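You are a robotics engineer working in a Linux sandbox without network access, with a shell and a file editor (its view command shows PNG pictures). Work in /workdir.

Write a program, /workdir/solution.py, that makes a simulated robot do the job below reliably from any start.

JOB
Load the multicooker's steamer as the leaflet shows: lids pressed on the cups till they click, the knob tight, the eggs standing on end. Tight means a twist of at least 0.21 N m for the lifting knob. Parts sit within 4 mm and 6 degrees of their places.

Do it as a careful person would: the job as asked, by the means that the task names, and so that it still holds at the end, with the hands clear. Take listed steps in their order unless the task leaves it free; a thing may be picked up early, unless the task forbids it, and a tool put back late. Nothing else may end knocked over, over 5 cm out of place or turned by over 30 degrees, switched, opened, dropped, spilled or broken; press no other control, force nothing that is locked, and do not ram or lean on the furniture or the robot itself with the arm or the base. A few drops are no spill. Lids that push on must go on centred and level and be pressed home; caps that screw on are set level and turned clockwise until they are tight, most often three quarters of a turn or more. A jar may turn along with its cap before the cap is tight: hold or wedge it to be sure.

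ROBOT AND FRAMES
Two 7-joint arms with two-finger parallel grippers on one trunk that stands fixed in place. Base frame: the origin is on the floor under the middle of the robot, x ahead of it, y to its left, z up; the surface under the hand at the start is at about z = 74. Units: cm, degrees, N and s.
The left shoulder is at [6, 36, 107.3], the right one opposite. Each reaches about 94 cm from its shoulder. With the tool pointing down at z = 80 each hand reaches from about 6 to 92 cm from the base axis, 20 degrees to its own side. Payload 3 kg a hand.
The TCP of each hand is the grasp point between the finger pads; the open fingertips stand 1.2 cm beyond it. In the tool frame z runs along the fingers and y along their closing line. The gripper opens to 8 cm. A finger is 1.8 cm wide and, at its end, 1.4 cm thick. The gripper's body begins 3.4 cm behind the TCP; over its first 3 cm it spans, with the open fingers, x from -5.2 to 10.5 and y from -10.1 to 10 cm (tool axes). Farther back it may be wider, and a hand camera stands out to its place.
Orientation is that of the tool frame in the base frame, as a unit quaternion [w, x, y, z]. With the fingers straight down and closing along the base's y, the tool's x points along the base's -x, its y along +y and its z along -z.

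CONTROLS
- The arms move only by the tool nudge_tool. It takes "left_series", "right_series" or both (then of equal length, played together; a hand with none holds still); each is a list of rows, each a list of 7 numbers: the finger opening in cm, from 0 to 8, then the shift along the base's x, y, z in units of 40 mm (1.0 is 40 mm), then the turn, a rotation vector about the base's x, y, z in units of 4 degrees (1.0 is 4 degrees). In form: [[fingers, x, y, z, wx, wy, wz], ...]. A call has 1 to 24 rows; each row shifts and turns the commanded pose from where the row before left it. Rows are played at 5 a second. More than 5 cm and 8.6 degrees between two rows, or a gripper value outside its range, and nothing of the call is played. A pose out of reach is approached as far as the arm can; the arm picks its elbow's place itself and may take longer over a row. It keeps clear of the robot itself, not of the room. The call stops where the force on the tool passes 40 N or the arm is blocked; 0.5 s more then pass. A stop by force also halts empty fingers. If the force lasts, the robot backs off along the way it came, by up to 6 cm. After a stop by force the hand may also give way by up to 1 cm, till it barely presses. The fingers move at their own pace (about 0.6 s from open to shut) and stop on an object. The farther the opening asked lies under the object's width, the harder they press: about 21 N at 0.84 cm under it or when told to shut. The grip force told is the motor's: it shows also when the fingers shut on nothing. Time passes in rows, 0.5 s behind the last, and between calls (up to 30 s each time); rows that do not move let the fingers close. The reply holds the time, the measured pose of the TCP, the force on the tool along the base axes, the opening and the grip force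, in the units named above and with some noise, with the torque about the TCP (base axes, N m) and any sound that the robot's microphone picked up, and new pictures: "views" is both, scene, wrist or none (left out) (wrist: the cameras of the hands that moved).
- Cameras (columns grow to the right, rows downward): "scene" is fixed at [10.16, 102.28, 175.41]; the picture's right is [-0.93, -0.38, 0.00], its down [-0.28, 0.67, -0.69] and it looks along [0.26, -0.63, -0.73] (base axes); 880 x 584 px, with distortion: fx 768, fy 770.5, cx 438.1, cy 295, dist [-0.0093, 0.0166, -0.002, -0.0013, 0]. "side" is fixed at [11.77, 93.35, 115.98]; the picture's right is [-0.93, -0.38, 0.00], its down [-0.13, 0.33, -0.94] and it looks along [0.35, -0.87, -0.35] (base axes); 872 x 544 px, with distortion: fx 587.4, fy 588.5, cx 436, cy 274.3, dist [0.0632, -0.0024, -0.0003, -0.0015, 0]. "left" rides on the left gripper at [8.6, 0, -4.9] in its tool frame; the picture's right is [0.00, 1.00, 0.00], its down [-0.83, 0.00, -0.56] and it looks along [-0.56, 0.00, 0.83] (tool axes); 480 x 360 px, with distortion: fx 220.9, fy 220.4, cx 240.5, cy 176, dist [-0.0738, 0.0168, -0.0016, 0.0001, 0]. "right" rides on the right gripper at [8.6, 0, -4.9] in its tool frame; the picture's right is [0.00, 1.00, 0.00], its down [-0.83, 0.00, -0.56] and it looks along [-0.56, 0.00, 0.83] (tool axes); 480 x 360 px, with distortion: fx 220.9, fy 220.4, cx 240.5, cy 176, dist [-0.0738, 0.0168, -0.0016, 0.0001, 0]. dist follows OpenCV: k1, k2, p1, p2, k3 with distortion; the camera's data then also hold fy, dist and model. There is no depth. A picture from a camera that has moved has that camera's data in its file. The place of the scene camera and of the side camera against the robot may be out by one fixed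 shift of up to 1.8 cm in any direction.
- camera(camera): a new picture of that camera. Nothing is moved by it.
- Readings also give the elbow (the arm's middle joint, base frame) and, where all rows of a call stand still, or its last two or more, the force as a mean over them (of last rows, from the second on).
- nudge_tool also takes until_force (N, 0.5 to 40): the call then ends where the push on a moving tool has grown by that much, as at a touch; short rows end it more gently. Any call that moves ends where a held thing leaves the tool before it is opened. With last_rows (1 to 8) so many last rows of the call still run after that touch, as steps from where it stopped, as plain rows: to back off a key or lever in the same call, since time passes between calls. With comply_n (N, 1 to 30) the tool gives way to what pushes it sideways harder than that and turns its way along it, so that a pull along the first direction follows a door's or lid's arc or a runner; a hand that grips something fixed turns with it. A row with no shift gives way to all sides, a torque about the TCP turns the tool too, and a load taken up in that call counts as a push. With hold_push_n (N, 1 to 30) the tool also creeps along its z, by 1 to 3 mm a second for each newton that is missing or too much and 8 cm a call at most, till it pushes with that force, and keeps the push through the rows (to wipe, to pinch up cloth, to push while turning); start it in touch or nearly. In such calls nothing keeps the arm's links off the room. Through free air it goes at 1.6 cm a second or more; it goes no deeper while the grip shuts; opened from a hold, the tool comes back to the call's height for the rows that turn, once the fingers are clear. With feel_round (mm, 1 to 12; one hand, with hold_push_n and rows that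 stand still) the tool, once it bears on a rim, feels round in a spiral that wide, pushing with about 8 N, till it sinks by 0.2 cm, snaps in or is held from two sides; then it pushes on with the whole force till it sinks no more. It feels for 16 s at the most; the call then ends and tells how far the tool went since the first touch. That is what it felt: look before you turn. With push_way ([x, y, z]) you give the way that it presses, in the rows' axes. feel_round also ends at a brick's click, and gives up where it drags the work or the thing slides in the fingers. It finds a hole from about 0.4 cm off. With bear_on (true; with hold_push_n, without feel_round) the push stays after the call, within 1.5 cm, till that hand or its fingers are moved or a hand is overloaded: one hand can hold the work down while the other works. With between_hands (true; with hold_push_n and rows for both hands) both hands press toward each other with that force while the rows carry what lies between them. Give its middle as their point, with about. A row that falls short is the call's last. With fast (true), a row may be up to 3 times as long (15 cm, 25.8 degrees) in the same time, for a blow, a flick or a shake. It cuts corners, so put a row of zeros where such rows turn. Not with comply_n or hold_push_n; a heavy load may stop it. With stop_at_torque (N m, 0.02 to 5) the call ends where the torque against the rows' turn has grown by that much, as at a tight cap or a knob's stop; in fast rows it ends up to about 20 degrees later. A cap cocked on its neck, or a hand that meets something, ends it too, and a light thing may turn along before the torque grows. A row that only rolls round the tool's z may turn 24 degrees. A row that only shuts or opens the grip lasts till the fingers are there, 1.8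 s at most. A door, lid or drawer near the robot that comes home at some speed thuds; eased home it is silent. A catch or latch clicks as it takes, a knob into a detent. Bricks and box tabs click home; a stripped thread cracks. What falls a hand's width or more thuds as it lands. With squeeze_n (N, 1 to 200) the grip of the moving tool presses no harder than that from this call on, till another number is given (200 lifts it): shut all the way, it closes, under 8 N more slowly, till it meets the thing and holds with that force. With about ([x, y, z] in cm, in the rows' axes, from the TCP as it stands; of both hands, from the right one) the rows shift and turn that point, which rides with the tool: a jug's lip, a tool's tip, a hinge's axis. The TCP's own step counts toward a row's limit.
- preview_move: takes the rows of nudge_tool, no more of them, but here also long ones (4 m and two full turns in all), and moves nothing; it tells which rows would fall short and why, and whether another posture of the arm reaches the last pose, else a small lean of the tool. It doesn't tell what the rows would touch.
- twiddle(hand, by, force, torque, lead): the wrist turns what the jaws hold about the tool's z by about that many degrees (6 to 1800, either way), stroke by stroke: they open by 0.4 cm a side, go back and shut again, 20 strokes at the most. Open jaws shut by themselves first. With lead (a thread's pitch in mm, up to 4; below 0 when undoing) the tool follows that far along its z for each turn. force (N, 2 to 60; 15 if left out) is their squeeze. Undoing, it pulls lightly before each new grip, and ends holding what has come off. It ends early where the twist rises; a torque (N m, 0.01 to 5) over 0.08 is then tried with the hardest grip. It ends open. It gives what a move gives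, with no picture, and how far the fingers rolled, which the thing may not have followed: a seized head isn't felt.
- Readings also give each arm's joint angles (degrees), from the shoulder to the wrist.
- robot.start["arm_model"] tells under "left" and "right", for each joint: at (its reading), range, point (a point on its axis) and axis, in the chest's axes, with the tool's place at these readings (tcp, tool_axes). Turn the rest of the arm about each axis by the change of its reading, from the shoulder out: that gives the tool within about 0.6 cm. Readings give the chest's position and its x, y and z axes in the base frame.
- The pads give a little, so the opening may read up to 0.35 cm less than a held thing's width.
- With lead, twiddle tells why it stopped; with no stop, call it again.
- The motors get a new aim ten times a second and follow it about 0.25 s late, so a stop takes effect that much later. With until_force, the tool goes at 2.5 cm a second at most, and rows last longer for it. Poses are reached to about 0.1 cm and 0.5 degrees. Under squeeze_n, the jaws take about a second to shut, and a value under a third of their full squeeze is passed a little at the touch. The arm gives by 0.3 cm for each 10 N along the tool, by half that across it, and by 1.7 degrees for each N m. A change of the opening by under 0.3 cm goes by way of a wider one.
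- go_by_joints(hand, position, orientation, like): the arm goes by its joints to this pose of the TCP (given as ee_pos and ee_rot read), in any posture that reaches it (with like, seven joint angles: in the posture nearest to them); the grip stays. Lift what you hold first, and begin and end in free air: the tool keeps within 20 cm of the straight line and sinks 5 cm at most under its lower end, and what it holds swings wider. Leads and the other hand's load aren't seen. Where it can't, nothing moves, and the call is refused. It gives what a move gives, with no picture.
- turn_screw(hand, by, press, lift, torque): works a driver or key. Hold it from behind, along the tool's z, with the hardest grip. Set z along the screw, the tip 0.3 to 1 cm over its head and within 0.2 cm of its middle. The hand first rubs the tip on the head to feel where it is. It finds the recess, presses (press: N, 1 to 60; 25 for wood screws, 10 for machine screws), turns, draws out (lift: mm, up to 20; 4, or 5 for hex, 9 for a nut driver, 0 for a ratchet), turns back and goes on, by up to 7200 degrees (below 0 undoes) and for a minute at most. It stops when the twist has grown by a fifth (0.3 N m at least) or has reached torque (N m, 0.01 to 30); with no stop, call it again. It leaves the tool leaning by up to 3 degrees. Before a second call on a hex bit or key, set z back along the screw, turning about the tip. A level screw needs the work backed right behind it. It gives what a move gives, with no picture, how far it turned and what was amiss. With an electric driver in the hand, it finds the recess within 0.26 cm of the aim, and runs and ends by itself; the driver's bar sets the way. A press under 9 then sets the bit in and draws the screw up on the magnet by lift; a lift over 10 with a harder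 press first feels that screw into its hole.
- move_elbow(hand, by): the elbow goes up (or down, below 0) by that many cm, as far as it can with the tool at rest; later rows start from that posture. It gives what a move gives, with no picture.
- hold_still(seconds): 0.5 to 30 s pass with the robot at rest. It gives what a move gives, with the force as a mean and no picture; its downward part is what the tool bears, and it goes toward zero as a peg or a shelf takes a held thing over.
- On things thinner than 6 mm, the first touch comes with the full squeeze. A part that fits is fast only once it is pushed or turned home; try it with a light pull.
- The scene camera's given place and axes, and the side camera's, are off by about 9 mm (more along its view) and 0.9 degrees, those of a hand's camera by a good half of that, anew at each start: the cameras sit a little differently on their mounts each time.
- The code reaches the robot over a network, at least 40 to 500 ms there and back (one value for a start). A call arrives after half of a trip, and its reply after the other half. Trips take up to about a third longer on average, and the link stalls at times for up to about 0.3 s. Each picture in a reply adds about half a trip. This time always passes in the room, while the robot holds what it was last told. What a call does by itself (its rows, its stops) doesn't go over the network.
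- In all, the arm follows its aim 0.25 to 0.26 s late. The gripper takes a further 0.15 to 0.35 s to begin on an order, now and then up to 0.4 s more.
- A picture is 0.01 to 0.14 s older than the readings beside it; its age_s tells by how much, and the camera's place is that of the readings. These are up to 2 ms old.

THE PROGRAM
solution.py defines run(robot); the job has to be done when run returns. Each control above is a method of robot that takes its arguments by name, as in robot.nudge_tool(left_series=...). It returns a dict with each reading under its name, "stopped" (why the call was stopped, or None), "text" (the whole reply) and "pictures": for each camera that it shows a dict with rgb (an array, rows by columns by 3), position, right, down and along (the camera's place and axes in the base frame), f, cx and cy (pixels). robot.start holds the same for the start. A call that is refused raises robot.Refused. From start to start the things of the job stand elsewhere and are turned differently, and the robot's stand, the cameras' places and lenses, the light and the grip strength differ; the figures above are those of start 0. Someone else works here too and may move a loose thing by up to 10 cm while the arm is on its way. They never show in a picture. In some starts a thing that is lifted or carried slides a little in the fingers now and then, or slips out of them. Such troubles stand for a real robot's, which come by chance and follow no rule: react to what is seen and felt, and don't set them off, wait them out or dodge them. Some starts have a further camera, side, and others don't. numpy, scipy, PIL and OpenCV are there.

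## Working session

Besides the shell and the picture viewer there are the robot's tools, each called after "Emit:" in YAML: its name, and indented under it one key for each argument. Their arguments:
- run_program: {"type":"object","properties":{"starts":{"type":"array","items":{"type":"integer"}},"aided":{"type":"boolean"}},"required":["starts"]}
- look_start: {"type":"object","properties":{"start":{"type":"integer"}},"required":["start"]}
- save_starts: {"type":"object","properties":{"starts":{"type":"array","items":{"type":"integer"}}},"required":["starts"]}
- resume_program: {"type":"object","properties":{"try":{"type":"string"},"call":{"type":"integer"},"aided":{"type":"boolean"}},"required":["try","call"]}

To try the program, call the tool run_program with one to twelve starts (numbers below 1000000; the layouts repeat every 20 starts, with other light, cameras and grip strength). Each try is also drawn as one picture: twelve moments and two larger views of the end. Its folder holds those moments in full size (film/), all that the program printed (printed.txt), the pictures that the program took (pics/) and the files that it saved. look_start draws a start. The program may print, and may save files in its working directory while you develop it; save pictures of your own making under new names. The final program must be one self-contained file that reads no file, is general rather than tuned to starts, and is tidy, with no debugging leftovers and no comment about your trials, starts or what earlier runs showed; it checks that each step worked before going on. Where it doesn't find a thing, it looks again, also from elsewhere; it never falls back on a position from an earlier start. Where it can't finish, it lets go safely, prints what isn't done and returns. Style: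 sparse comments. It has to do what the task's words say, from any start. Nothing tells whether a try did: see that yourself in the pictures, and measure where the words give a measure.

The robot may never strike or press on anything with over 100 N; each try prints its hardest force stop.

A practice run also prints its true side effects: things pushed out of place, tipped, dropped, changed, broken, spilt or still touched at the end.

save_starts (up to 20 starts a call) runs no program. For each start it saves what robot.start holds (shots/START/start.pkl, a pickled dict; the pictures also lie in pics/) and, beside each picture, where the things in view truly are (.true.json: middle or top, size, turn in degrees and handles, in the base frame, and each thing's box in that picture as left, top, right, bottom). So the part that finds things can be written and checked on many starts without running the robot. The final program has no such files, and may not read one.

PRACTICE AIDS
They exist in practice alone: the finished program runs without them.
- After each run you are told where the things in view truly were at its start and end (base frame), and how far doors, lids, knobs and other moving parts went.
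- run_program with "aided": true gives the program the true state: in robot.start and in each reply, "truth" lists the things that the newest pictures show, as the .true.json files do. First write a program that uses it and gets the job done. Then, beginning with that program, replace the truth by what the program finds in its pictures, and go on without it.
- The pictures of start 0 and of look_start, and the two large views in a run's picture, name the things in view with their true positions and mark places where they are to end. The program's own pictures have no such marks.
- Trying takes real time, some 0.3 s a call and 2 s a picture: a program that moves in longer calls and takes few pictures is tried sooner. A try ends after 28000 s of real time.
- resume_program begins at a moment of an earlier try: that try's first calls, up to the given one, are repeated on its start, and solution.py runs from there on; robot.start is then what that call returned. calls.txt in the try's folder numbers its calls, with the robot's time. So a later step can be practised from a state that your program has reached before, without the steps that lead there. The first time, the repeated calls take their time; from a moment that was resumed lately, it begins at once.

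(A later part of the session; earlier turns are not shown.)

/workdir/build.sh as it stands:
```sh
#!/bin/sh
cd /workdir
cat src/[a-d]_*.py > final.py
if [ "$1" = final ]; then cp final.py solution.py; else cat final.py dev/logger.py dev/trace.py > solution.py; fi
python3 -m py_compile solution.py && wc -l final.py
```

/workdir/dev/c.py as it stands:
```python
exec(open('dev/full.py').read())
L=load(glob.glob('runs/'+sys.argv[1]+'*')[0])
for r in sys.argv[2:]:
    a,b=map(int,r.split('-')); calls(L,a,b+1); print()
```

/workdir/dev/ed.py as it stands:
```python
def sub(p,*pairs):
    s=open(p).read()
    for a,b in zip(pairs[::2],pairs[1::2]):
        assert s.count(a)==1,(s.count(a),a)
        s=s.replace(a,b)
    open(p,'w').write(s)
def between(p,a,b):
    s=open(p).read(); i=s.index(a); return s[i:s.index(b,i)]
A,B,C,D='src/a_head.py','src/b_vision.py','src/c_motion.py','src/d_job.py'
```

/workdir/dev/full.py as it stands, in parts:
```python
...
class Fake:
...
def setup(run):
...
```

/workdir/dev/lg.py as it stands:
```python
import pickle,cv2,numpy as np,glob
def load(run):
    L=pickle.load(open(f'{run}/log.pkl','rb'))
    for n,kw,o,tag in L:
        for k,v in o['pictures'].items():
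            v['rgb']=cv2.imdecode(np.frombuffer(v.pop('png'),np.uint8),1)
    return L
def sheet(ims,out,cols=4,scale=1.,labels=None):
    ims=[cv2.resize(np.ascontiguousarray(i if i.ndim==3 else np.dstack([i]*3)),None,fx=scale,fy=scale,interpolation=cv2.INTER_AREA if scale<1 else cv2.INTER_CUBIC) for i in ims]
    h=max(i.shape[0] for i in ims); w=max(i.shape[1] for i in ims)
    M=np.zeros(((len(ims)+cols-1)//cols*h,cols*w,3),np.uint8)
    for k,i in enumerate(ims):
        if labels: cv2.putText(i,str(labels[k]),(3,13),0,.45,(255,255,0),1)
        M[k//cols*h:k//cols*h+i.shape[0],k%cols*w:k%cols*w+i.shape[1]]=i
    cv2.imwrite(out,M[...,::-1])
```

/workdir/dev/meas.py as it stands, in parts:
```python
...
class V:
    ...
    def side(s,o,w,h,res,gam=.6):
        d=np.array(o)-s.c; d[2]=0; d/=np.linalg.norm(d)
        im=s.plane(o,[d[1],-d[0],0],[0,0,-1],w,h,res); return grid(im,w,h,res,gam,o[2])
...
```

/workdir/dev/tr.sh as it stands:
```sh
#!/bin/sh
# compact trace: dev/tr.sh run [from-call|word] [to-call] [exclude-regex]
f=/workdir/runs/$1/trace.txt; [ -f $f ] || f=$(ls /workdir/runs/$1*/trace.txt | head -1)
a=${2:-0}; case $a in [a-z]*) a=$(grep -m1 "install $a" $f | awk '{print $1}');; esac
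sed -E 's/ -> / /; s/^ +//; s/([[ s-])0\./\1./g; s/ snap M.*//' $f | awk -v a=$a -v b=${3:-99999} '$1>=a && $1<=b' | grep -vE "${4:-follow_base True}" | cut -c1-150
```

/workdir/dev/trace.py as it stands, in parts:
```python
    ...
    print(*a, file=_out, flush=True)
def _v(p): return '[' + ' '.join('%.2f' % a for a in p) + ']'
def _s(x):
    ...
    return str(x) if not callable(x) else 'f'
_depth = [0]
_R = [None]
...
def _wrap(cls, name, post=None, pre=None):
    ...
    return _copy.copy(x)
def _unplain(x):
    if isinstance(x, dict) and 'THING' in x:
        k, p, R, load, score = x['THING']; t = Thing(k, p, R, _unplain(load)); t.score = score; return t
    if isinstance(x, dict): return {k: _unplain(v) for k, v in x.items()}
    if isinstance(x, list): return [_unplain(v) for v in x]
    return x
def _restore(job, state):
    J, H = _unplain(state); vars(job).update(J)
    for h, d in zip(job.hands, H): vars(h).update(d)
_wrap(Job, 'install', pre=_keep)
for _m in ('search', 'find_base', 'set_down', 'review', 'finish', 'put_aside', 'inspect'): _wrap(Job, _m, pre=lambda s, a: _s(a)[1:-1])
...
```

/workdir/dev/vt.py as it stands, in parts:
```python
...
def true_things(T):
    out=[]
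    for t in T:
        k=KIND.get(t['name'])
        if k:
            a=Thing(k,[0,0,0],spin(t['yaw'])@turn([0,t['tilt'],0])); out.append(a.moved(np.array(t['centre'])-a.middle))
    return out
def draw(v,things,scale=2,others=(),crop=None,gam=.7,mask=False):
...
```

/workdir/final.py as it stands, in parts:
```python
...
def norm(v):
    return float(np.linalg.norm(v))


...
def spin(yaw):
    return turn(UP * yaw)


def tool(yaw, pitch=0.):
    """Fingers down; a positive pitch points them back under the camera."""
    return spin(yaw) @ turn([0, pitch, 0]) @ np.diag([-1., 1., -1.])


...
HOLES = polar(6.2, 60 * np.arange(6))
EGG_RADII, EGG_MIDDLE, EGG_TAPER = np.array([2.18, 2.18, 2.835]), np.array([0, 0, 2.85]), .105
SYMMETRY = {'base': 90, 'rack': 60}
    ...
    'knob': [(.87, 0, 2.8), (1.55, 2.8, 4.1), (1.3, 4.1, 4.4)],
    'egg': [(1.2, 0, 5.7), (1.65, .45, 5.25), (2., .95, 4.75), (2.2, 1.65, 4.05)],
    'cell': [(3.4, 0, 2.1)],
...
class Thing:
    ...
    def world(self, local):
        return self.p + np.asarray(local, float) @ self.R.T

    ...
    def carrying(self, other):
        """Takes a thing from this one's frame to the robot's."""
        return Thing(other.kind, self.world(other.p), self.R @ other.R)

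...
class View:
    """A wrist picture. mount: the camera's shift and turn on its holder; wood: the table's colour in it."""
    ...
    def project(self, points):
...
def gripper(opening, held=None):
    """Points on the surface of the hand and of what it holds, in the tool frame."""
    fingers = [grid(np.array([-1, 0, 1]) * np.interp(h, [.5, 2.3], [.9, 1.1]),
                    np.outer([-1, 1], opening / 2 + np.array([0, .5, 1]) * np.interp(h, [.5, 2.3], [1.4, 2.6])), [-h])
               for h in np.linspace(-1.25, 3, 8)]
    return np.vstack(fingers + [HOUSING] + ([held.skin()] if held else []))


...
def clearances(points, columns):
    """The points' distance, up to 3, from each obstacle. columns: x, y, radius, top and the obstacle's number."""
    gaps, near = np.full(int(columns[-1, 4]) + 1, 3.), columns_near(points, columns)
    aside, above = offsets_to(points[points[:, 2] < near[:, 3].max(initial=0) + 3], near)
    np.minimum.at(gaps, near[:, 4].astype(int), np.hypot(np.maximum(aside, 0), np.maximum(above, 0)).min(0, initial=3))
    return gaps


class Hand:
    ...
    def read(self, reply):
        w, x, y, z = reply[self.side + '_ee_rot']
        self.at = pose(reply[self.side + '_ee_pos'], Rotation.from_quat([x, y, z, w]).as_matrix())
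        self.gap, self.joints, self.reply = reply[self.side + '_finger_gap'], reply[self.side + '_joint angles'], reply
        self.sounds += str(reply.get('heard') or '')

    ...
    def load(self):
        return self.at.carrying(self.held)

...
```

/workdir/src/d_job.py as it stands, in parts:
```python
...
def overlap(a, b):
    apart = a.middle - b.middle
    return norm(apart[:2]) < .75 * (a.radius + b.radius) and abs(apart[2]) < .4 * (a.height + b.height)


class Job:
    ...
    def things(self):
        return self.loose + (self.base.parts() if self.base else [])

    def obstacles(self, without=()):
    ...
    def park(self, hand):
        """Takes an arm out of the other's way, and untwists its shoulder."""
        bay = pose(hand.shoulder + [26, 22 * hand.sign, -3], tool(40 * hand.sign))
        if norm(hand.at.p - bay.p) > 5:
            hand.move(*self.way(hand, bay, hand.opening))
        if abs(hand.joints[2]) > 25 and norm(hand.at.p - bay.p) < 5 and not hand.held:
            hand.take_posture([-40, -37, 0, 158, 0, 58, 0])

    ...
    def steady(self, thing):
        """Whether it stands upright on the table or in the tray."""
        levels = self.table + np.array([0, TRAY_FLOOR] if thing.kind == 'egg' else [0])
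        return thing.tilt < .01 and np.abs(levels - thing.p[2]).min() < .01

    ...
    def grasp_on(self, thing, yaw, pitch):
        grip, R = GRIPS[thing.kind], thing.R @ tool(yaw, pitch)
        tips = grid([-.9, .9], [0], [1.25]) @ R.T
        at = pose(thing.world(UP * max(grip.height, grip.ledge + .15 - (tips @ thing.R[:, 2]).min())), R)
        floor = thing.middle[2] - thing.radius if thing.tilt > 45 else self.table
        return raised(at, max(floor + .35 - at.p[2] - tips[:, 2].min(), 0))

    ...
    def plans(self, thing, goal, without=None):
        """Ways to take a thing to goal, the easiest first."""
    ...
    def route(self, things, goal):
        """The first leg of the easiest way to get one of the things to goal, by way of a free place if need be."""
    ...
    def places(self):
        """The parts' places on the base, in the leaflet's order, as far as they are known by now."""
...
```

Emit:
run_program:
  starts: [10,12,13,15]
  aided: true

```text
start 10: the program ran to its end; ended at 1949 s after 584 calls; force stops 0; side effects: none; picture: runs/021_start10/film.png
truly, at the start (base frame, cm): steamer base middle [70.9, 12.7, 79.7], turned 17.0 degrees; pudding cup middle [42.5, 11.5, 76.1], turned 168.0 degrees; pudding cup middle [53.1, 47.6, 76.1], turned 140.0 degrees; pudding cup middle [47.3, 21.2, 76.1], turned -90.0 degrees; pudding cup middle [43.1, 32.1, 76.1], turned -179.0 degrees; spacer sleeve middle [52.6, 39.4, 77.4], turned -174.0 degrees; egg rack middle [77.5, 36.8, 75.0], turned 86.0 degrees; brown egg middle [66.3, -12.4, 77.5], turned -100.0 degrees; brown egg middle [65.1, -19.1, 77.5], turned -100.0 degrees; brown egg middle [63.9, -25.8, 77.5], turned -100.0 degrees; brown egg middle [73.0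, -13.6, 77.5], turned -100.0 degrees; brown egg middle [71.8, -20.3, 77.5], turned -100.0 degrees; brown egg middle [65.5, -43.2, 76.2], turned -78.0 degrees; cup lid middle [41.3, -1.7, 75.1], turned 50.0 degrees; cup lid middle [42.8, -12.8, 75.1], turned -75.0 degrees; cup lid middle [50.8, -3.3, 75.1], turned 135.0 degrees
truly, at the end (base frame, cm): steamer base middle [70.9, 12.7, 79.7], turned 17.0 degrees; pudding cup middle [73.4, 17.7, 76.5], turned 125.0 degrees; pudding cup middle [66.0, 15.3, 76.5], turned 37.0 degrees; pudding cup middle [75.8, 10.1, 76.5], turned -73.0 degrees; pudding cup middle [68.2, 7.7, 76.5], turned -127.0 degrees; spacer sleeve middle [70.9, 12.7, 79.0], turned 164.0 degrees; egg rack middle [70.9, 12.7, 83.4], turned 78.0 degrees; brown egg middle [76.7, 14.7, 84.2], turned -44.0 degrees; brown egg middle [72.1, 18.8, 84.2], turned 177.0 degrees; brown egg middle [75.5, 8.6, 84.2], turned -82.0 degrees; brown egg middle [53.1, -6.3, 76.3], turned -146.0 degrees; brown egg middle [69.6, 6.7, 84.2], turned -64.0 degrees; brown egg middle [66.3, 16.9, 84.2], turned -128.0 degrees; cup lid middle [73.4, 17.7, 79.2], turned 148.0 degrees; cup lid middle [68.2, 7.7, 79.2], turned -106.0 degrees; cup lid middle [75.8, 10.1, 79.2], turned 133.0 degrees
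Trying again: the egg slipped out of the fingers.
Trying again: no way was found to move the egg.
Trying again: no way was found to move the egg.
Trying again: no way was found to move the egg.
Trying again: the fingers met something over the egg.
Trying again: the egg did not go into its place.
Trying again: the egg did not go into its place.
Trying again: no way was found to move the egg.
Trying again: no way was found to move the egg.
Trying again: no way was found to move the egg.
Trying again: no way was found to move the egg.
Trying again: no way was found to move the egg.
Trying again: no way was found to move the egg.
Trying again: no way was found to move the egg.
Giving up: the egg could not be put in its place.
Not done: 1 egg(s) not in place.

start 12: the program ran to its end; ended at 1958 s after 566 calls; force stops 0; side effects: none; picture: runs/021_start12/film.png
truly, at the start (base frame, cm): steamer base middle [76.6, 14.5, 79.7], turned -160.0 degrees; pudding cup middle [60.1, 55.6, 76.1], turned -14.0 degrees; pudding cup middle [61.7, 43.3, 76.1], turned -169.0 degrees; pudding cup middle [58.9, 24.5, 76.1], turned -3.0 degrees; pudding cup middle [66.3, 34.3, 76.1], turned -81.0 degrees; spacer sleeve middle [57.9, 13.0, 77.4], turned -171.0 degrees; egg rack middle [82.6, 41.8, 75.0], turned 168.0 degrees; brown egg middle [73.8, -2.6, 77.5], turned -94.0 degrees; brown egg middle [73.3, -9.4, 77.5], turned -94.0 degrees; brown egg middle [72.8, -16.2, 77.5], turned -94.0 degrees; brown egg middle [80.6, -3.1, 77.5], turned -94.0 degrees; brown egg middle [80.1, -9.9, 77.5], turned -94.0 degrees; brown egg middle [65.4, -30.2, 76.8], turned 116.0 degrees; cup lid middle [53.8, -1.4, 75.1], turned 179.0 degrees; cup lid middle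 [53.0, -11.4, 75.1], turned -110.0 degrees; cup lid middle [62.7, -2.0, 75.1], turned 172.0 degrees
truly, at the end (base frame, cm): steamer base middle [76.6, 14.5, 79.7], turned -160.0 degrees; pudding cup middle [71.5, 16.9, 76.5], turned -17.0 degrees; pudding cup middle [74.2, 9.4, 76.5], turned -140.0 degrees; pudding cup middle [81.6, 12.1, 76.5], turned 18.0 degrees; pudding cup middle [78.9, 19.6, 76.5], turned -150.0 degrees; spacer sleeve middle [76.6, 14.5, 79.0], turned -161.0 degrees; egg rack middle [76.6, 14.5, 83.4], turned 140.0 degrees; brown egg middle [73.9, -2.6, 77.5], turned -94.0 degrees; brown egg middle [82.4, 16.6, 84.2], turned -13.0 degrees; brown egg middle [77.7, 20.6, 84.2], turned -99.0 degrees; brown egg middle [75.4, 8.4, 84.2], turned -95.0 degrees; brown egg middle [71.8, 18.5, 84.2], turned -158.0 degrees; brown egg middle [81.3, 10.5, 84.2], turned 151.0 degrees; cup lid middle [78.9, 19.6, 79.2], turned -92.0 degrees; cup lid middle [71.5, 16.9, 79.2], turned -110.0 degrees; cup lid middle [81.6, 12.1, 79.2], turned 146.0 degrees
Trying again: the lid is not between the fingers.
Trying again: the egg is not between the fingers.
Trying again: the egg does not sit right.
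Trying again: no way was found to move the egg.
Trying again: no way was found to move the egg.
Trying again: no way was found to move the egg.
Trying again: the fingers met something over the egg.
Trying again: no way was found to move the egg.
Trying again: no way was found to move the egg.
Trying again: no way was found to move the egg.
Trying again: no way was found to move the egg.
Trying again: no way was found to move the egg.
Trying again: no way was found to move the egg.
Trying again: no way was found to move the egg.
Trying again: no way was found to move the egg.
Trying again: no way was found to move the egg.
Trying again: no way was found to move the egg.
Trying again: no way was found to move the egg.
Trying again: no way was found to move the egg.
Trying again: no way was found to move the egg.
Trying again: no way was found to move the egg.
Trying again: no way was found to move the egg.
Trying again: no way was found to move the egg.
Trying again: no way was found to move the egg.
Trying again: no way was found to move the egg.
Trying again: no way was found to move the egg.
Giving up: the egg could not be put in its place.
Not done: 1 egg(s) not in place.

start 13: the program ran to its end; ended at 1530 s after 378 calls; force stops 0; side effects: none; picture: runs/021_start13/film.png
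truly, at the start (base frame, cm): steamer base middle [33.5, -7.4, 79.7], turned -93.0 degrees; pudding cup middle [31.8, 11.9, 76.1], turned -87.0 degrees; pudding cup middle [42.8, 38.9, 76.1], turned -9.0 degrees; pudding cup middle [24.6, 23.5, 76.1], turned -7.0 degrees; pudding cup middle [34.9, 20.6, 76.1], turned -128.0 degrees; spacer sleeve middle [24.8, 6.4, 77.4], turned 110.0 degrees; egg rack middle [57.7, 18.8, 75.0], turned -172.0 degrees; brown egg middle [50.5, -12.8, 77.5], turned -69.0 degrees; brown egg middle [52.9, -19.2, 77.5], turned -69.0 degrees; brown egg middle [55.2, -25.6, 77.5], turned -69.0 degrees; brown egg middle [56.8, -10.5, 77.5], turned -69.0 degrees; brown egg middle [59.2, -16.8, 77.5], turned -69.0 degrees; brown egg middle [61.6, -23.2, 77.5], turned -69.0 degrees; cup lid middle [27.3, -22.1, 75.1], turned -77.0 degrees; cup lid middle [27.0, -32.9, 75.1], turned -90.0 degrees; cup lid middle [39.1, -22.6, 75.1], turned -146.0 degrees
truly, at the end (base frame, cm): steamer base middle [33.4, -7.4, 79.7], turned -94.0 degrees; pudding cup middle [37.6, -3.8, 76.5], turned -99.0 degrees; pudding cup middle [29.2, -11.1, 76.5], turned -132.0 degrees; pudding cup middle [29.6, -3.3, 76.5], turned 29.0 degrees; pudding cup middle [37.1, -11.6, 76.5], turned -151.0 degrees; spacer sleeve middle [33.4, -7.4, 79.0], turned 106.0 degrees; egg rack middle [33.4, -7.4, 83.4], turned 146.0 degrees; brown egg middle [33.8, -1.2, 84.2], turned 29.0 degrees; brown egg middle [38.9, -4.6, 84.2], turned -82.0 degrees; brown egg middle [55.2, -25.5, 77.5], turned -70.0 degrees; brown egg middle [56.8, -10.4, 77.5], turned -70.0 degrees; brown egg middle [59.2, -16.8, 77.5], turned -70.0 degrees; brown egg middle [61.6, -23.2, 77.5], turned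 -70.0 degrees; cup lid middle [37.1, -11.6, 79.2], turned -70.0 degrees; cup lid middle [29.2, -11.1, 79.2], turned -133.0 degrees; cup lid middle [37.6, -3.8, 79.2], turned -129.0 degrees
Trying again: the knob was not where it had been.
Trying again: no way was found to move the egg.
Trying again: no way was found to move the egg.
Trying again: no way was found to move the egg.
Trying again: no way was found to move the egg.
Trying again: no way was found to move the egg.
Trying again: no way was found to move the egg.
Trying again: no way was found to move the egg.
Trying again: no way was found to move the egg.
Trying again: no way was found to move the egg.
Trying again: no way was found to move the egg.
Trying again: no way was found to move the egg.
Trying again: no way was found to move the egg.
Trying again: no way was found to move the egg.
Trying again: no way was found to move the egg.
Trying again: no way was found to move the egg.
Trying again: no way was found to move the egg.
Giving up: the egg could not be put in its place.
Not done: 4 egg(s) not in place.

start 15: the program ran to its end; ended at 1900 s after 488 calls; force stops 0; side effects: none; picture: runs/021_start15/film.png
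truly, at the start (base frame, cm): steamer base middle [71.0, 11.4, 79.7], turned -69.0 degrees; pudding cup middle [44.6, 48.9, 76.1], turned -176.0 degrees; pudding cup middle [53.2, 47.5, 76.1], turned -90.0 degrees; pudding cup middle [49.3, 14.1, 76.1], turned -135.0 degrees; pudding cup middle [45.4, 34.1, 76.1], turned -96.0 degrees; spacer sleeve middle [51.5, 55.9, 77.4], turned -137.0 degrees; egg rack middle [70.0, 40.8, 75.0], turned 19.0 degrees; brown egg middle [61.8, -7.5, 77.5], turned -93.0 degrees; brown egg middle [61.4, -14.2, 77.5], turned -93.0 degrees; brown egg middle [61.1, -21.0, 77.5], turned -93.0 degrees; brown egg middle [68.6, -7.8, 77.5], turned -93.0 degrees; brown egg middle [68.2, -14.6, 77.5], turned -93.0 degrees; brown egg middle [67.9, -21.4, 77.5], turned -93.0 degrees; cup lid middle [42.9, -1.8, 75.1], turned 46.0 degrees; cup lid middle [42.9, -13.5, 75.1], turned -105.0 degrees; cup lid middle [51.9, 2.1, 75.1], turned -106.0 degrees
truly, at the end (base frame, cm): steamer base middle [71.0, 11.3, 79.7], turned -69.0 degrees; pudding cup middle [66.0, 13.7, 76.5], turned 115.0 degrees; pudding cup middle [68.7, 6.2, 76.5], turned -20.0 degrees; pudding cup middle [76.1, 9.0, 76.5], turned -105.0 degrees; pudding cup middle [73.3, 16.4, 76.5], turned -166.0 degrees; spacer sleeve middle [71.0, 11.4, 79.0], turned -175.0 degrees; egg rack middle [71.0, 11.4, 83.4], turned -8.0 degrees; brown egg middle [74.8, 16.2, 84.2], turned 29.0 degrees; brown egg middle [68.7, 17.1, 84.2], turned -94.0 degrees; brown egg middle [77.2, 10.5, 84.2], turned -110.0 degrees; brown egg middle [64.9, 12.2, 84.2], turned -31.0 degrees; brown egg middle [68.2, -14.6, 77.5], turned -93.0 degrees; brown egg middle [67.9, -21.4, 77.5], turned -93.0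 degrees; cup lid middle [73.3, 16.4, 79.2], turned 147.0 degrees; cup lid middle [66.0, 13.7, 79.2], turned -33.0 degrees; cup lid middle [76.1, 9.0, 79.2], turned -95.0 degrees
Trying again: the egg does not sit right.
Trying again: the egg does not sit right.
Trying again: no way was found to move the egg.
Trying again: no way was found to move the egg.
Trying again: no way was found to move the egg.
Trying again: the egg does not sit right.
Trying again: no way was found to move the egg.
Trying again: no way was found to move the egg.
Trying again: no way was found to move the egg.
Trying again: no way was found to move the egg.
Trying again: no way was found to move the egg.
Trying again: no way was found to move the egg.
Trying again: no way was found to move the egg.
Trying again: no way was found to move the egg.
Trying again: no way was found to move the egg.
Trying again: no way was found to move the egg.
Trying again: no way was found to move the egg.
Trying again: no way was found to move the egg.
Trying again: no way was found to move the egg.
Trying again: no way was found to move the egg.
Trying again: no way was found to move the egg.
Trying again: no way was found to move the egg.
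Trying again: no way was found to move the egg.
Trying again: no way was found to move the egg.
Giving up: the egg could not be put in its place.
Not done: 2 egg(s) not in place.
```

```bash
cd /workdir; for r in 021_start13 021_start15; do echo == $r; dev/tr.sh $r egg 9999 'follow_base True|locate|examine [12]v|check_grip|take_posture|review|spot' | uniq -c -f1 | sed -E 's/^ +1 //; s/^ +//' | cut -c1-120| head -45; done
```

```text
== 021_start13
290 install egg 1054s
291 route Plan(4.5 right egg grasp<53 -19 78 y70 p2> release<39 -5 85 y57 p-0>) cpu4
304 pick egg[.02 .00 3.36] t179.9 gap 4.35 cpu5
311 seat True off[.10 -.06 -.06]  M0.00
318 examine 3v egg[38.86 -4.63 81.37] t1.2 s.82 off[.05 -.09 -.02] ERR[.02 -.02 .02] T2
318 install egg 1133s
319 route Plan(9.9 right egg grasp<51 -13 78 y28 p3> release<34 -1 85 y117 p0>) cpu5
325 pick False gap 6.20 cpu12
326 route Plan(4.1 right egg grasp<50 -13 78 y19 p2> release<34 -1 85 y117 p-0>) cpu6
339 pick egg[.05 -.00 3.42] t179.8 gap 4.35 cpu13
347 seat True off[.12 -.01 -.06]  M0.02
354 examine 3v egg[33.69 -1.22 81.32] t1.5 s.87 off[.11 .00 -.08] ERR[-.04 .01 -.04] T2
354 install egg 1262s
16 354 route RAISED Mishap('no way was found to move the egg')
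375 install RAISED Mishap('the egg could not be put in its place')
375 finish 
== 021_start15
250 install egg 930s
251 route Plan(3.4 left egg grasp<62 -7 78 y-77 p-8> release<75 16 85 y22 p0>) cpu7
257 pick False gap 6.05 cpu4
258 route Plan(4.2 left egg grasp<62 -7 78 y-85 p2> release<75 16 85 y22 p-0>) cpu5
270 pick egg[-.05 .01 3.30] t179.7 gap 4.35 cpu4
278 seat True off[.17 .04 -.21]  M-.01
285 examine 3v egg[74.98 16.16 81.31] t4.1 s.78 off[.10 -.01 -.19] ERR[-.02 .00 -.04] T3
286 route Plan(6.9 left egg grasp<75 16 85 y16 p4> release<75 16 85 y32 p8>) cpu6
297 pick egg[-.46 -.02 3.42] t171.8 gap 4.32 cpu10
303 seat True off[.01 .07 -.19]  M0.01
310 examine 3v egg[74.82 16.16 81.32] t1.2 s.77 off[-.02 .06 -.18] ERR[-.08 .02 -.03] T1
310 install egg 1112s
311 route Plan(5.5 left egg grasp<61 -14 78 y-43 p-11> release<69 17 85 y-38 p-8>) cpu3
322 pick egg[.46 -.01 3.39] t171.8 gap 4.33 cpu4
329 seat True off[.05 -.07 -.22]  M-.01
339 examine 3v egg[68.66 16.89 81.27] t4.1 s.80 off[.00 -.08 -.23] ERR[-.03 -.01 -.09] T2
340 route Plan(9.6 left egg grasp<69 17 85 y-31 p-2> release<69 17 85 y-38 p0>) cpu3
353 pick egg[.00 -.01 3.35] t179.6 gap 4.35 cpu7
359 seat True off[.02 -.07 -.20]  M0.00
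368 examine 3v egg[68.69 16.95 81.28] t2.6 s.80 off[.06 -.12 -.22] ERR[-.04 -.02 -.07] T3
368 install egg 1277s
369 route Plan(5.9 left egg grasp<61 -21 78 y-21 p-7> release<77 11 85 y-38 p0>)
380 pick egg[-.02 -.01 3.36] t179.7 gap 4.36
387 seat True off[.04 -.09 -.20]  M0.00
395 examine 3v egg[77.14 10.60 81.29] t3.4 s.81 off[.06 -.11 -.21] ERR[-.04 -.07 -.07] T4
395 install egg 1354s
3 395 route RAISED Mishap('no way was found to move the egg')
402 route Plan(4.5 left egg grasp<68 -8 78 y-53 p-10> release<65 12 85 y22 p-8>)
414 pick egg[.48 .00 3.39] t172.2 gap 4.30 cpu6
420 seat True off[.07 .03 -.18]  M0.03
428 examine 3v egg[65.11 11.95 81.32] t7.0 s.81 off[.11 .00 -.20] ERR[-.03 .00 -.05] T3
2 428 route RAISED Mishap('no way was found to move the egg')
437 route Plan(9.6 left egg grasp<65 12 85 y33 p-4> release<65 12 85 y22 p-8>)
450 pick egg[.50 .02 3.35] t171.8 gap 4.36 cpu7
455 seat True off[.07 -.03 -.18]  M0.02
463 examine 3v egg[65.01 12.09 81.32] t3.3 s.81 off[.11 -.02 -.18] ERR[-.03 -.03 -.03] T3
463 install egg 1642s
16 463 route RAISED Mishap('no way was found to move the egg')
484 install RAISED Mishap('the egg could not be put in its place')
484 finish 
```

```bash
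cd /workdir && for r in 021_start10 021_start12; do echo == $r; dev/tr.sh $r egg 9999 'follow_base True|locate|examine [12]v|take_posture|review' | uniq -c -f1 | sed -E 's/^ +1 //; s/^ +//' | cut -c1-120| tail -42; done
```

```text
== 021_start10
415 check_grip egg[1.94 .03 2.71] t144.7 ERR[-.03 .05 -.07] T2
419 seat True off[-.09 -.03 -.04]  M-.04
429 examine 3v egg[66.07 16.84 81.34] t3.7 s.81 off[-.07 -.04 .01] ERR[-.05 -.03 -.01] T3
429 install egg 1374s
433 route Plan(30.0 right egg grasp<71 -20 78 y-5 p-30> release<43 -13 77 y40 p50>) cpu14
439 spot egg[71.72 -20.32 74.64] t0.5 s.76 ERR[.05 -.02 -.01] T0 cpu4
439 pick False gap 5.99 cpu4
440 route Plan(4.1 right egg grasp<72 -20 78 y12 p-8> release<70 7 85 y47 p-8>)
446 spot egg[71.67 -20.29 74.62] t1.5 s.84 ERR[.04 -.03 -.03] T0
451 pick egg[.45 -.02 3.41] t172.3 gap 4.36 cpu3
454 check_grip egg[.46 -.00 3.39] t172.3 ERR[.04 -.01 -.04] T1
459 seat True off[.05 -.02 .03]  M0.03
466 examine 3v egg[69.41 6.71 81.35] t3.7 s.79 off[.09 .01 .02] ERR[-.01 -.03 -.00] T2
466 install egg 1492s
466 search egg, [70.87 12.71 73.98]
3 470 route RAISED Mishap('no way was found to move the egg')
477 route Plan(11.6 right egg grasp<74 -10 78 y10 p2> release<65 11 85 y17 p-8>)
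484 spot egg[73.10 -12.12 75.71] t44.1 s.84 ERR[.02 -.02 -.04] T44
484 pick False gap 5.99 cpu3
485 route Plan(27.4 right egg grasp<74 -10 78 y28 p10> release<41 -2 77 y50 p-25>) cpu9
493 spot egg[73.10 -12.17 75.75] t44.9 s.77 ERR[.00 -.03 -.03] T44
497 pick RAISED Mishap('the fingers met something over the egg')
500 route Plan(27.8 right egg grasp<74 -10 78 y53 p14> release<41 -2 77 y50 p-30>) cpu10
508 spot egg[73.10 -12.23 75.75] t45.2 s.76 ERR[-.01 -.02 -.04] T44
514 pick egg[1.75 .01 2.99] t150.1 gap 4.35
514 set_down right, egg[41.25 -1.78 73.98]
517 check_grip egg[1.75 .03 3.00] t150.1 ERR[-.05 -.05 .03] T2
520 seat True off[-.09 .01 -.02]  M-.01
525 route Plan(10.5 left egg grasp<41 -2 77 y-60 p0> release<65 11 85 y17 p0>)
536 spot egg[41.18 -1.72 73.98] s.77 ERR[-.02 -.02 .03] T0
541 pick egg[-.01 -.01 3.38] t179.9 gap 4.31
544 check_grip egg[-.00 -.01 3.40] t179.9 ERR[.11 -.02 1.82] T13
547 seat False off[-.04 -.10 1.94]  M0.01
550 check_grip egg[.28 -.01 4.88] t179.7 ERR[-.37 -.15 .48] T3
554 seat False off[.05 -.05 .52]  M-.01
555 put_aside left
558 check_grip egg[.34 -.02 5.30] t179.0 ERR[-.14 .11 .06] T13
561 seat True off[-.05 .01 .02]  M0.03
565 search egg, [50.77 -3.31 76.84]
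7 574 route RAISED Mishap('no way was found to move the egg')
582 install RAISED Mishap('the egg could not be put in its place')
582 finish 
== 021_start12
383 pick egg[.46 -.00 3.36] t172.0 gap 4.33 cpu5
387 check_grip egg[.43 -.01 3.33] t172.1 ERR[.03 -.01 .07] T4
391 seat True off[-.05 .03 .04]  M0.03
400 examine 3v egg[81.41 10.25 81.33] t6.2 s.70 off[-.04 .03 -.03] ERR[-.01 .03 -.03] T4
401 route Plan(24.4 left egg grasp<81 11 85 y-66 p-6> release<60 56 77 y10 p0>) cpu21
408 spot egg[81.40 10.29 81.33] t5.1 s.70 ERR[-.01 .01 -.03] T4 cpu7
413 pick egg[.02 -.02 3.38] t179.6 gap 4.34 cpu9
413 set_down left, egg[60.03 55.57 73.99]
418 check_grip egg[.04 -.01 3.38] t179.6 ERR[.03 -.03 -.02] T2
421 seat True off[.00 -.03 -.05]  M-.01
424 route Plan(6.9 left egg grasp<60 56 77 y10 p-8> release<81 11 85 y-61 p-8>)
430 spot egg[59.95 55.55 73.99] s.55 ERR[.05 .05 .04] T0 cpu4
434 pick egg[.43 -.02 3.34] t172.2 gap 4.34 cpu5
439 check_grip egg[.42 -.02 3.35] t172.3 ERR[.07 -.03 .03] T0
442 seat True off[-.04 -.02 .00]  M-.03
451 examine 3v egg[81.44 10.36 81.30] t3.8 s.70 off[.01 .03 -.05] ERR[.00 -.01 -.06] T1
451 install egg 1407s
3 451 route RAISED Mishap('no way was found to move the egg')
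459 route Plan(12.9 right egg grasp<80 -10 78 y97 p-16> release<72 19 85 y9 p-22>)
466 spot egg[80.05 -9.80 74.68] t4.0 s.87 ERR[.05 -.05 .02] T4
466 pick False gap 6.19 cpu3
467 route Plan(10.9 right egg grasp<80 -10 78 y-17 p-18> release<72 19 85 y9 p-22>)
473 spot egg[80.28 -9.90 74.65] t0.9 s.73 ERR[.06 -.06 -.00] T4
476 pick RAISED Mishap('the fingers met something over the egg')
479 route Plan(11.5 right egg grasp<80 -10 78 y74 p-21> release<72 19 85 y9 p-22>)
485 spot egg[80.06 -9.99 74.66] t4.4 s.77 ERR[.04 -.06 -.00] T4 cpu4
491 pick egg[1.33 -.01 3.19] t158.1 gap 4.34 cpu5
495 check_grip egg[1.32 -.01 3.16] t158.1 ERR[-.07 -.03 -.03] T3
499 seat True off[-.06 -.00 -.02]  M0.06
507 examine 3v egg[71.87 18.53 81.32] t1.0 s.79 off[-.06 -.02 -.02] ERR[.02 .01 -.03] T2
507 install egg 1605s
3 507 route RAISED Mishap('no way was found to move the egg')
514 route Plan(12.6 right egg grasp<81 -3 78 y52 p-12> release<75 8 85 y49 p-15>)
522 spot egg[80.64 -3.24 74.66] t3.9 s.72 ERR[-.01 -.05 .00] T3 cpu4
527 pick egg[.94 -.00 3.14] t164.8 gap 4.31 cpu5
530 check_grip egg[.92 -.01 3.17] t164.8 ERR[-.04 -.01 -.05] T1
534 seat True off[-.01 .01 .03]  M0.00
541 examine 3v egg[75.44 8.38 81.36] t0.6 s.80 off[.01 .00 .02] ERR[.06 .01 .01] T1
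541 install egg 1725s
16 541 route RAISED Mishap('no way was found to move the egg')
562 install RAISED Mishap('the egg could not be put in its place')
562 finish 
```

```bash
cd /workdir && python3 - <<'E'
exec(open('dev/ed.py').read())
sub(B,"np.array([2.18, 2.18, 2.835]), np.array([0, 0, 2.85])","np.array([2.18, 2.18, 2.84]), np.array([0, 0, 2.84])",
"'egg': [(1.2, 0, 5.7), (1.65, .45, 5.25), (2., .95, 4.75), (2.2, 1.65, 4.05)],","'egg': [(1.2, 0, 5.68), (1.6, .5, 5.35), (1.95, 1.1, 4.9), (2.19, 1.9, 4.3)],")
E
./build.sh; ls shots shots/3; cat > dev/plan.py <<'E'
exec(open('dev/full.py').read())
import pickle,json
def layout(n):
    st=pickle.load(open('shots/%d/start.pkl'%n,'rb')); job=Job(Fake(st))
    T=[]
    for f in glob.glob('shots/%d/pics/*.true.json'%n)+glob.glob('shots/%d/*.true.json'%n):
        d=json.load(open(f)); T+=d if isinstance(d,list) else d['things']
    eggs=[]
    for t in true_things(T):
        if t.kind=='base': job.base=Thing('base',[*t.p[:2],74],t.R)
        elif not any(overlap(t,u) for u in job.loose):
            job.loose.append(t if t.tilt>20 else Thing(t.kind,[*t.p[:2],74.67 if t.p[2]>74.4 else 74],t.R))
    E=[t for t in job.loose if t.kind=='egg' and t.p[2]>74.4 and t.tilt<20]
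    R=E[0].R
    for Q in (R,R@spin(90)):
        q=np.array([e.p for e in E])@Q
        if np.ptp(q[:,0])>10: job.tray=Thing('tray',Q@[(q[:,0].max()+q[:,0].min())/2,(q[:,1].max()+q[:,1].min())/2,74],Q)
    job.park=lambda h:None
    return job
def simulate(job,only='egg'):
    out=[]
    for _ in range(40):
        if not job.places(): break
        place=job.places()[0]; things=[t for t in job.loose if t.kind==place.kind]
        if not things or only and place.kind!=only:
            if things: job.loose.remove(things[0]); job.vacated.append(things[0])
            job.base.load.append(place); continue
        goal=job.base.carrying(place); t0=time.time()
        try: p=job.route(things,goal)
        except Mishap: out.append('%s NONE'%place.kind); job.base.load.append(place); continue
        job.loose.remove(p.thing)
        if job.steady(p.thing): job.vacated.append(p.thing)
        pit=lambda a:round(np.degrees(np.arcsin(a.R[2,0])))
        out.append('%s%s%.0f(%d,%d)'%('' if p.goal is goal else '>',p.hand.side[0],p.cost,pit(p.grasp),pit(p.release)))
        if p.goal is goal: job.base.load.append(place)
        else: job.loose.append(Thing(p.goal.kind,p.goal.p,p.goal.R))
    return out
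if __name__=='__main__' and len(sys.argv)>2:
    for n in map(int,sys.argv[2:]):
        job=layout(n); t0=time.time(); print(n,job.base.p[:2],*simulate(job,sys.argv[1].strip('-')),'%.0fs'%(time.time()-t0),flush=True)
E
(python3 dev/plan.py egg 0 1 2 3 4 5 6 7 8 9 > /tmp/a.txt 2>&1 &  python3 dev/plan.py egg 10 11 12 13 14 15 16 17 18 19 > /tmp/b.txt 2>&1; wait; cat /tmp/a.txt /tmp/b.txt)
```

```text
1460 final.py
shots:
0
1
10
11
12
13
14
15
16
17
18
19
2
3
4
5
6
7
8
9

shots/3:
pics
start.pkl
0 [49.8  4. ] r4(0,0) r4(0,0) r5(0,0) r5(0,0) r4(-8,-8) r12(0,0) 14s
1 [51.7  8.8] r5(0,0) r4(0,0) l4(0,0) r5(-8,-8) r4(-8,-8) r12(0,0) 15s
2 [49.6  5.9] r4(0,0) r4(0,0) r5(0,0) r5(-8,-8) r4(-8,-8) r12(0,0) 11s
3 [47.  11.1] r5(0,0) r4(0,0) l4(0,0) l5(-8,-8) r4(-8,-8) r12(0,0) 17s
4 [62.6  9.9] l4(0,0) l5(-8,-8) r5(0,0) l5(-8,-8) r4(-8,-8) r11(0,0) 10s
5 [48.5  4.7] r4(0,0) r4(0,0) l4(0,0) r5(-8,-8) r4(-8,-8) r11(0,0) 13s
6 [60.2 15.6] l4(0,0) l4(-8,-8) l4(0,0) r5(-8,-8) r3(-8,-8) r12(0,0) 10s
7 [57.6 18.3] l4(0,0) l5(-8,-8) l5(0,0) l5(-8,-8) r5(-8,-8) r12(0,0) 12s
8 [54.7  2.8] r4(0,0) r4(0,0) r4(0,0) r4(-8,-8) r4(-8,-8) r11(0,0) 14s
9 [54.9  0. ] r4(0,0) r4(0,0) r5(0,0) r5(0,0) r4(-8,-8) r11(0,0) 14s
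10 [70.9 12.7] l5(0,0) l8(-15,-15) r10(-22,-22) r7(-15,-15) r4(-8,-8) >r22(55,-25) r12(0,0) 18s
11 [52.1  5.5] r4(0,0) r4(0,0) l5(0,0) r5(0,0) r4(-8,-8) r11(0,0) 14s
12 [76.6 14.5] l9(-8,-8) l7(-15,-15) >r16(0,0) l11(-8,-8) r11(-22,-22) r7(-22,-22) r13(-8,-8) 28s
13 [33.5 -7.4] r4(0,0) r4(0,0) l5(0,0) r5(0,0) l5(0,0) r12(0,0) 16s
14 [53.5  6.4] r4(0,0) r4(0,0) r5(0,0) r5(-8,-8) r4(-8,-8) r12(0,0) 9s
15 [71.  11.4] l4(0,0) l5(-8,-8) l4(0,0) r5(-8,-8) r5(-8,-8) r12(0,0) 11s
16 [60.   6.9] r4(0,0) r4(0,0) r5(0,0) r5(-8,-8) r4(-8,-8) r11(0,0) 13s
17 [54.3 10. ] r4(0,0) r5(0,0) l3(0,0) r5(-8,-8) r4(-8,-8) r11(0,0) 15s
18 [63.4  4.9] r4(0,0) r4(0,0) r5(-8,-8) r5(0,0) r4(-8,-8) r12(0,0) 10s
19 [59.1 -4.8] r4(0,0) r4(0,0) r5(0,0) r5(-8,-8) r4(-8,-8) r11(0,0) 9s
```

```bash
cd /workdir && cat >> dev/full.py <<'E'
import pickle
_t=open('dev/trace.py').read(); exec(_t[_t.index('def _v(p)'):_t.index('_depth = [0]')]); exec(_t[_t.index('def _unplain'):_t.index("_wrap(Job, 'install'")])
def state(run,k):
    L,job,view=setup(run); S=pickle.load(open(run+'/states.pkl','rb')); _restore(job,S[max(a for a in S if a<=k)]); job.park=lambda h:None
    return L,job,view
E
python3 - <<'E'
exec(open('dev/full.py').read())
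L,job,view=state('runs/021_start13',354)
print(_s(job.loose),_s(job.base.load[-4:]),_s(job.vacated[-3:]),job.tray.p,job.table)
goal=job.base.carrying(job.places()[0]); print(goal.p)
for t in job.loose:
    obs=job.obstacles([t]); h=job.hands[1]
    g=job.grasp_on(t,0,0); print(g.p,clearances(g.world(gripper(6)),obs).round(1),[_s(p) for p in job.plans(t,goal)[:1]])
E
```

```text
[egg[57.87 -27.78 76.50] t78.1 s0.70, egg[62.76 -16.95 76.38] t77.7 s0.65, egg[60.19 -9.68 76.07] t73.3 s0.64, egg[65.33 -24.69 76.44] t84.2 s0.62] [rack[0.00 0.00 8.40] y0.1, knob[0.00 0.00 10.40], egg[3.11 -5.36 7.35], egg[6.20 0.01 7.35]] [lid[27.07 -33.01 74.04] s0.72, sleeve[24.82 6.42 74.04] s0.69, rack[57.75 18.81 74.04] y8.5 s0.88] [ 56.   -18.    74.04] 74.04362770293139
[ 38.59 -10.73  81.39]
[ 55.35 -25.6   77.21] [0.  0.2 0.  0.7 2.9 0.  3.  3.  2.8 0.  3.  3.  3.  0.  3.  1.9 3.  3.  0.  3. ] []
[ 59.43 -16.9   77.1 ] [0. 0. 0. 1. 3. 0. 3. 3. 3. 0. 3. 3. 3. 0. 3. 3. 3. 3. 0. 3.] []
[ 57.04 -10.47  77.05] [1.  0.  2.7 1.  3.  0.4 3.  3.  3.  0.2 3.  2.8 2.2 0.  1.9 2.6 3.  3.  0.  3. ] []
[ 62.18 -23.47  76.78] [0.  0.  0.  1.2 3.  2.6 3.  3.  3.  2.5 3.  3.  3.  1.4 3.  3.  3.  3.  0.  3. ] []
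```

```bash
cd /workdir && f(){ dev/tr.sh $1 $2 $3 'follow_base True|examine [2]v|take_posture' | cut -c1-130; }; grep -n -B3 -A4 "RAISED Mishap('the \(lid\|egg\) is not" runs/021_start12/trace.txt | cut -c1-150 | sed -E 's/^[0-9]+[-:] *//'; echo; f 021_start13 knob 262; python3 dev/c.py 021_start12 474-476 | cut -c1-220;  python3 dev/c.py 021_start10 494-497 | cut -c1-220; f 021_start10 egg 415 | grep -v "spot\|locate" | tail -32
```

```text
107 install lid 333s
108 route -> Plan(3.8 left lid grasp<63 -2 76 y-50 p-8> release<82 12 80 y-20 p-8>)
110 spot -> lid[62.78 -2.09 73.99] s0.70 ERR[0.08 -0.09 0.04] T0
113 pick RAISED Mishap('the lid is not between the fingers')
116 route -> Plan(3.8 left lid grasp<63 -2 76 y-50 p-8> release<82 12 80 y-20 p-8>)
118 locate -> lid x1 lid[63.91 7.76 73.99] s0.66 ERR[0.11 -0.04 0.04] T0
118 spot -> lid[63.91 7.76 73.99] s0.66 ERR[0.11 -0.04 0.04] T0
118 pick -> False gap 3.97
--
250 route -> Plan(8.4 left egg grasp<73 -9 78 y-79 p-16> release<82 17 85 y9 p-15>) cpu3
262 locate -> egg x1 egg[73.29 -9.30 74.68] t1.6 s0.84 ERR[0.02 0.02 0.03] T0 cpu4
262 spot -> egg[73.29 -9.31 74.68] t1.6 s0.84 ERR[0.02 0.02 0.03] T0 cpu4
265 pick RAISED Mishap('the egg is not between the fingers')
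268 route -> Plan(8.9 left egg grasp<73 -9 78 y-74 p-13> release<82 17 85 y9 p-15>)
274 locate -> egg x1 egg[73.44 -9.32 74.69] t2.5 s0.79 ERR[0.04 0.02 0.04] T0 cpu4
274 spot -> egg[73.44 -9.31 74.69] t2.5 s0.79 ERR[0.04 0.02 0.04] T0 cpu4
279 pick -> egg[0.92 -0.00 3.31] t164.9 gap 4.37 cpu6

234 follow_base False s.58 ERR[-.04 .01 .04] T0 y0.2
234 examine 1v rack[33.47 -7.38 82.41] t0.2 y87.4 s.75 off[-.00 .01 -.04] ERR[-.04 .02 .01] T0 y0.4
234 install knob 685s
237 route Plan(2.5 right knob grasp<36 -42 78 y0 p0> release<33 -7 88 y57 p0>)
239 locate knob x0 
239 search knob, [ 36.43 -42.07  76.24]
243 locate knob x1 knob[38.74 -37.56 75.59] t89.4 s.54 cpu42
243 spot RAISED Mishap('the knob was not where it had been')
244 route Plan(11.2 right knob grasp<40 -34 76 y68 p49> release<39 -23 78 y100 p-40>) cpu5
251 locate knob x1 knob[38.77 -37.54 75.51] t87.4 s.54 cpu20
251 spot knob[38.77 -37.54 75.51] t87.4 s.54 cpu20
255 pick knob[2.03 -.03 3.06] t140.7 gap 3.09 cpu21
255 set_down right, knob[39.14 -22.52 74.04]
258 check_grip knob[2.01 -.03 3.08] t140.7
261 seat True off[-.08 .01 .03]  M0.00
474 1523s nudge r 4 g6.0 [-0.14  0.14 -3.1 ] {} -> [80.29 -9.7  82.03] y-16.4 gap 5.96 F [0.  0.5 0.1]  
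475 1526s nudge r 11 g6.0 [-0.04 -0.15 -3.98] {'until_force': 5} -> [80.29 -9.82 78.65] y-16.4 gap 5.96 F [ 0.5  0.3 -0.2] stopped in row 11 (right hand): the force on the tool change 
476 1528s nudge r 5 g6.0 [-0.04 -0.03 -0.6 ] {'until_force': 5} -> [80.26 -9.87 78.57] y-16.9 gap 5.94 F [ 0.1 -0.8 -0.5] stopped in row 4 (right hand): the force on the tool changed 

494 1616s nudge r 4 g6.0 [-0.08 -0.12 -2.98] {} -> [ 74.29 -10.24  82.25] y28.5 gap 6.07 F [ 0.2  0.2 -0.6]  
495 1618s nudge r 11 g6.0 [ 0.    0.15 -4.09] {'until_force': 5} -> [ 74.3  -10.13  80.37] y28.7 gap 6.07 F [-0.7 -0.3 -0.9] stopped in row 7 (right hand): the force on the tool changed 
496 1621s nudge r 15 g6.0 [-0.01  0.04 -2.21] {'until_force': 5} -> [ 74.3  -10.1   79.29] y28.7 gap 6.04 F [0.  0.1 0.3] stopped in row 11 (right hand): the force on the tool change 
497 1623s nudge r 8 g6.0 [-0.01  0.01 -1.13] {'until_force': 5} -> [ 74.26 -10.08  79.28] y28.7 gap 6.04 F [-0.2 -1.   0.9] stopped in row 3 (right hand): the force on the tool changed 

268 examine 1v knob[70.81 12.73 84.40] t0.4 s.56 off[-.04 .04 .02]
268 install egg 906s
269 route Plan(4.8 left egg grasp<66 -12 78 y-69 p0> release<77 15 85 y-13 p0>) cpu4
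283 pick egg[-.05 -.01 3.36] t179.6 gap 4.32 cpu5
287 check_grip egg[-.08 -.02 3.42] t179.5 ERR[-.06 .04 -.08] T2
291 seat True off[-.04 .06 -.00]  M0.04
294 examine 1v egg[76.69 14.65 81.31] t0.2 s.82 off[-.05 .03 -.01] ERR[-.02 -.05 -.04] T2
298 examine 3v egg[76.71 14.58 81.32] t1.4 s.81 off[-.05 .03 -.01] ERR[-.02 -.06 -.03] T2
298 install egg 988s
299 route Plan(8.1 left egg grasp<65 -19 78 y-54 p-7> release<72 19 85 y-73 p-8>)
319 pick egg[.48 .01 3.38] t171.9 gap 4.31 cpu5
322 search egg, [ 64.96 -19.01  83.53]
327 route Plan(15.1 left egg grasp<65 -19 78 y21 p-12> release<72 19 85 y-63 p-22>) cpu56
341 pick egg[1.32 .00 3.25] t157.9 gap 4.30 cpu5
345 check_grip egg[1.31 .00 3.24] t157.9 ERR[-.06 .01 -.02] T2
349 seat True off[-.09 .06 -.07]  M0.03
352 examine 1v egg[72.12 18.81 81.30] t0.1 s.78 off[-.07 .04 -.03] ERR[.01 .01 -.05] T1
359 examine 3v egg[72.05 18.77 81.28] t1.1 s.84 off[-.07 -.01 -.05] ERR[.01 -.04 -.07] T1
359 install egg 1176s
362 route Plan(8.9 right egg grasp<64 -26 78 y69 p-19> release<75 9 85 y87 p-22>)
373 pick egg[1.35 .01 3.14] t158.0 gap 4.33 cpu5
377 check_grip egg[1.39 .02 3.13] t157.9 ERR[.02 -.04 -.02] T1
380 seat True off[.10 .05 .03]  M0.03
383 examine 1v egg[75.45 8.55 81.36] t0.4 s.73 off[.04 .06 .04] ERR[-.03 -.04 .01] T1
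388 examine 3v egg[75.40 8.52 81.34] t2.0 s.80 off[.03 .10 .01] ERR[-.04 -.00 -.01] T1
388 install egg 1262s
389 route Plan(11.1 right egg grasp<66 -43 76 y19 p43> release<66 17 85 y-3 p-45>)
396 pick False gap 6.02
397 route Plan(9.3 right egg grasp<66 -43 76 y20 p44> release<66 17 85 y-3 p-35>)
410 pick egg[1.96 .02 2.75] t144.7 gap 4.37
415 check_grip egg[1.94 .03 2.71] t144.7 ERR[-.03 .05 -.07] T2
```

```bash
cd /workdir && dev/tr.sh 021_start10 565 578 | head -8; python3 - <<'E'
exec(open('dev/full.py').read())
L,job,view=setup('runs/021_start13')
ims=[]
V=[View(o,h.side,h.mount,h.wood) for n,kw,o,tg in L[1:8] if len(o['pictures'])==2 for h in job.hands]
c=np.array([38,-40,75.])
V=sorted(V,key=lambda v:norm(v.project(c)-[240,180]))[:2]+[view(239)]
ims=[draw(v,[],3,crop=(c,150)) for v in V]
L,job,view=setup('runs/021_start10')
for k in (544,550):
    v=view(k); ims.append(draw(v,[],1.5,crop=(v.tool.p,150)))
cv2.imwrite('view/e1.png',np.hstack(ims)[:,:,::-1])
E
```

```text
565 search egg, [50.77 -3.31 76.84]
569 locate egg x1 egg[51.41 -4.12 76.71] t100.1 s.81 ERR[-.05 -.11 -.09] T102
569 examine 2v egg[65.02 10.74 81.30] t1.8 s.01 off[-.01 -.00 -.03]
569 review 
574 route RAISED Mishap('no way was found to move the egg')
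574 route RAISED Mishap('no way was found to move the egg')
574 route RAISED Mishap('no way was found to move the egg')
574 review Traceback (most recent call last):
  File "<stdin>", line 10, in <module>
  File "<string>", line 19, in draw
TypeError: slice indices must be integers or None or have an __index__ method
```

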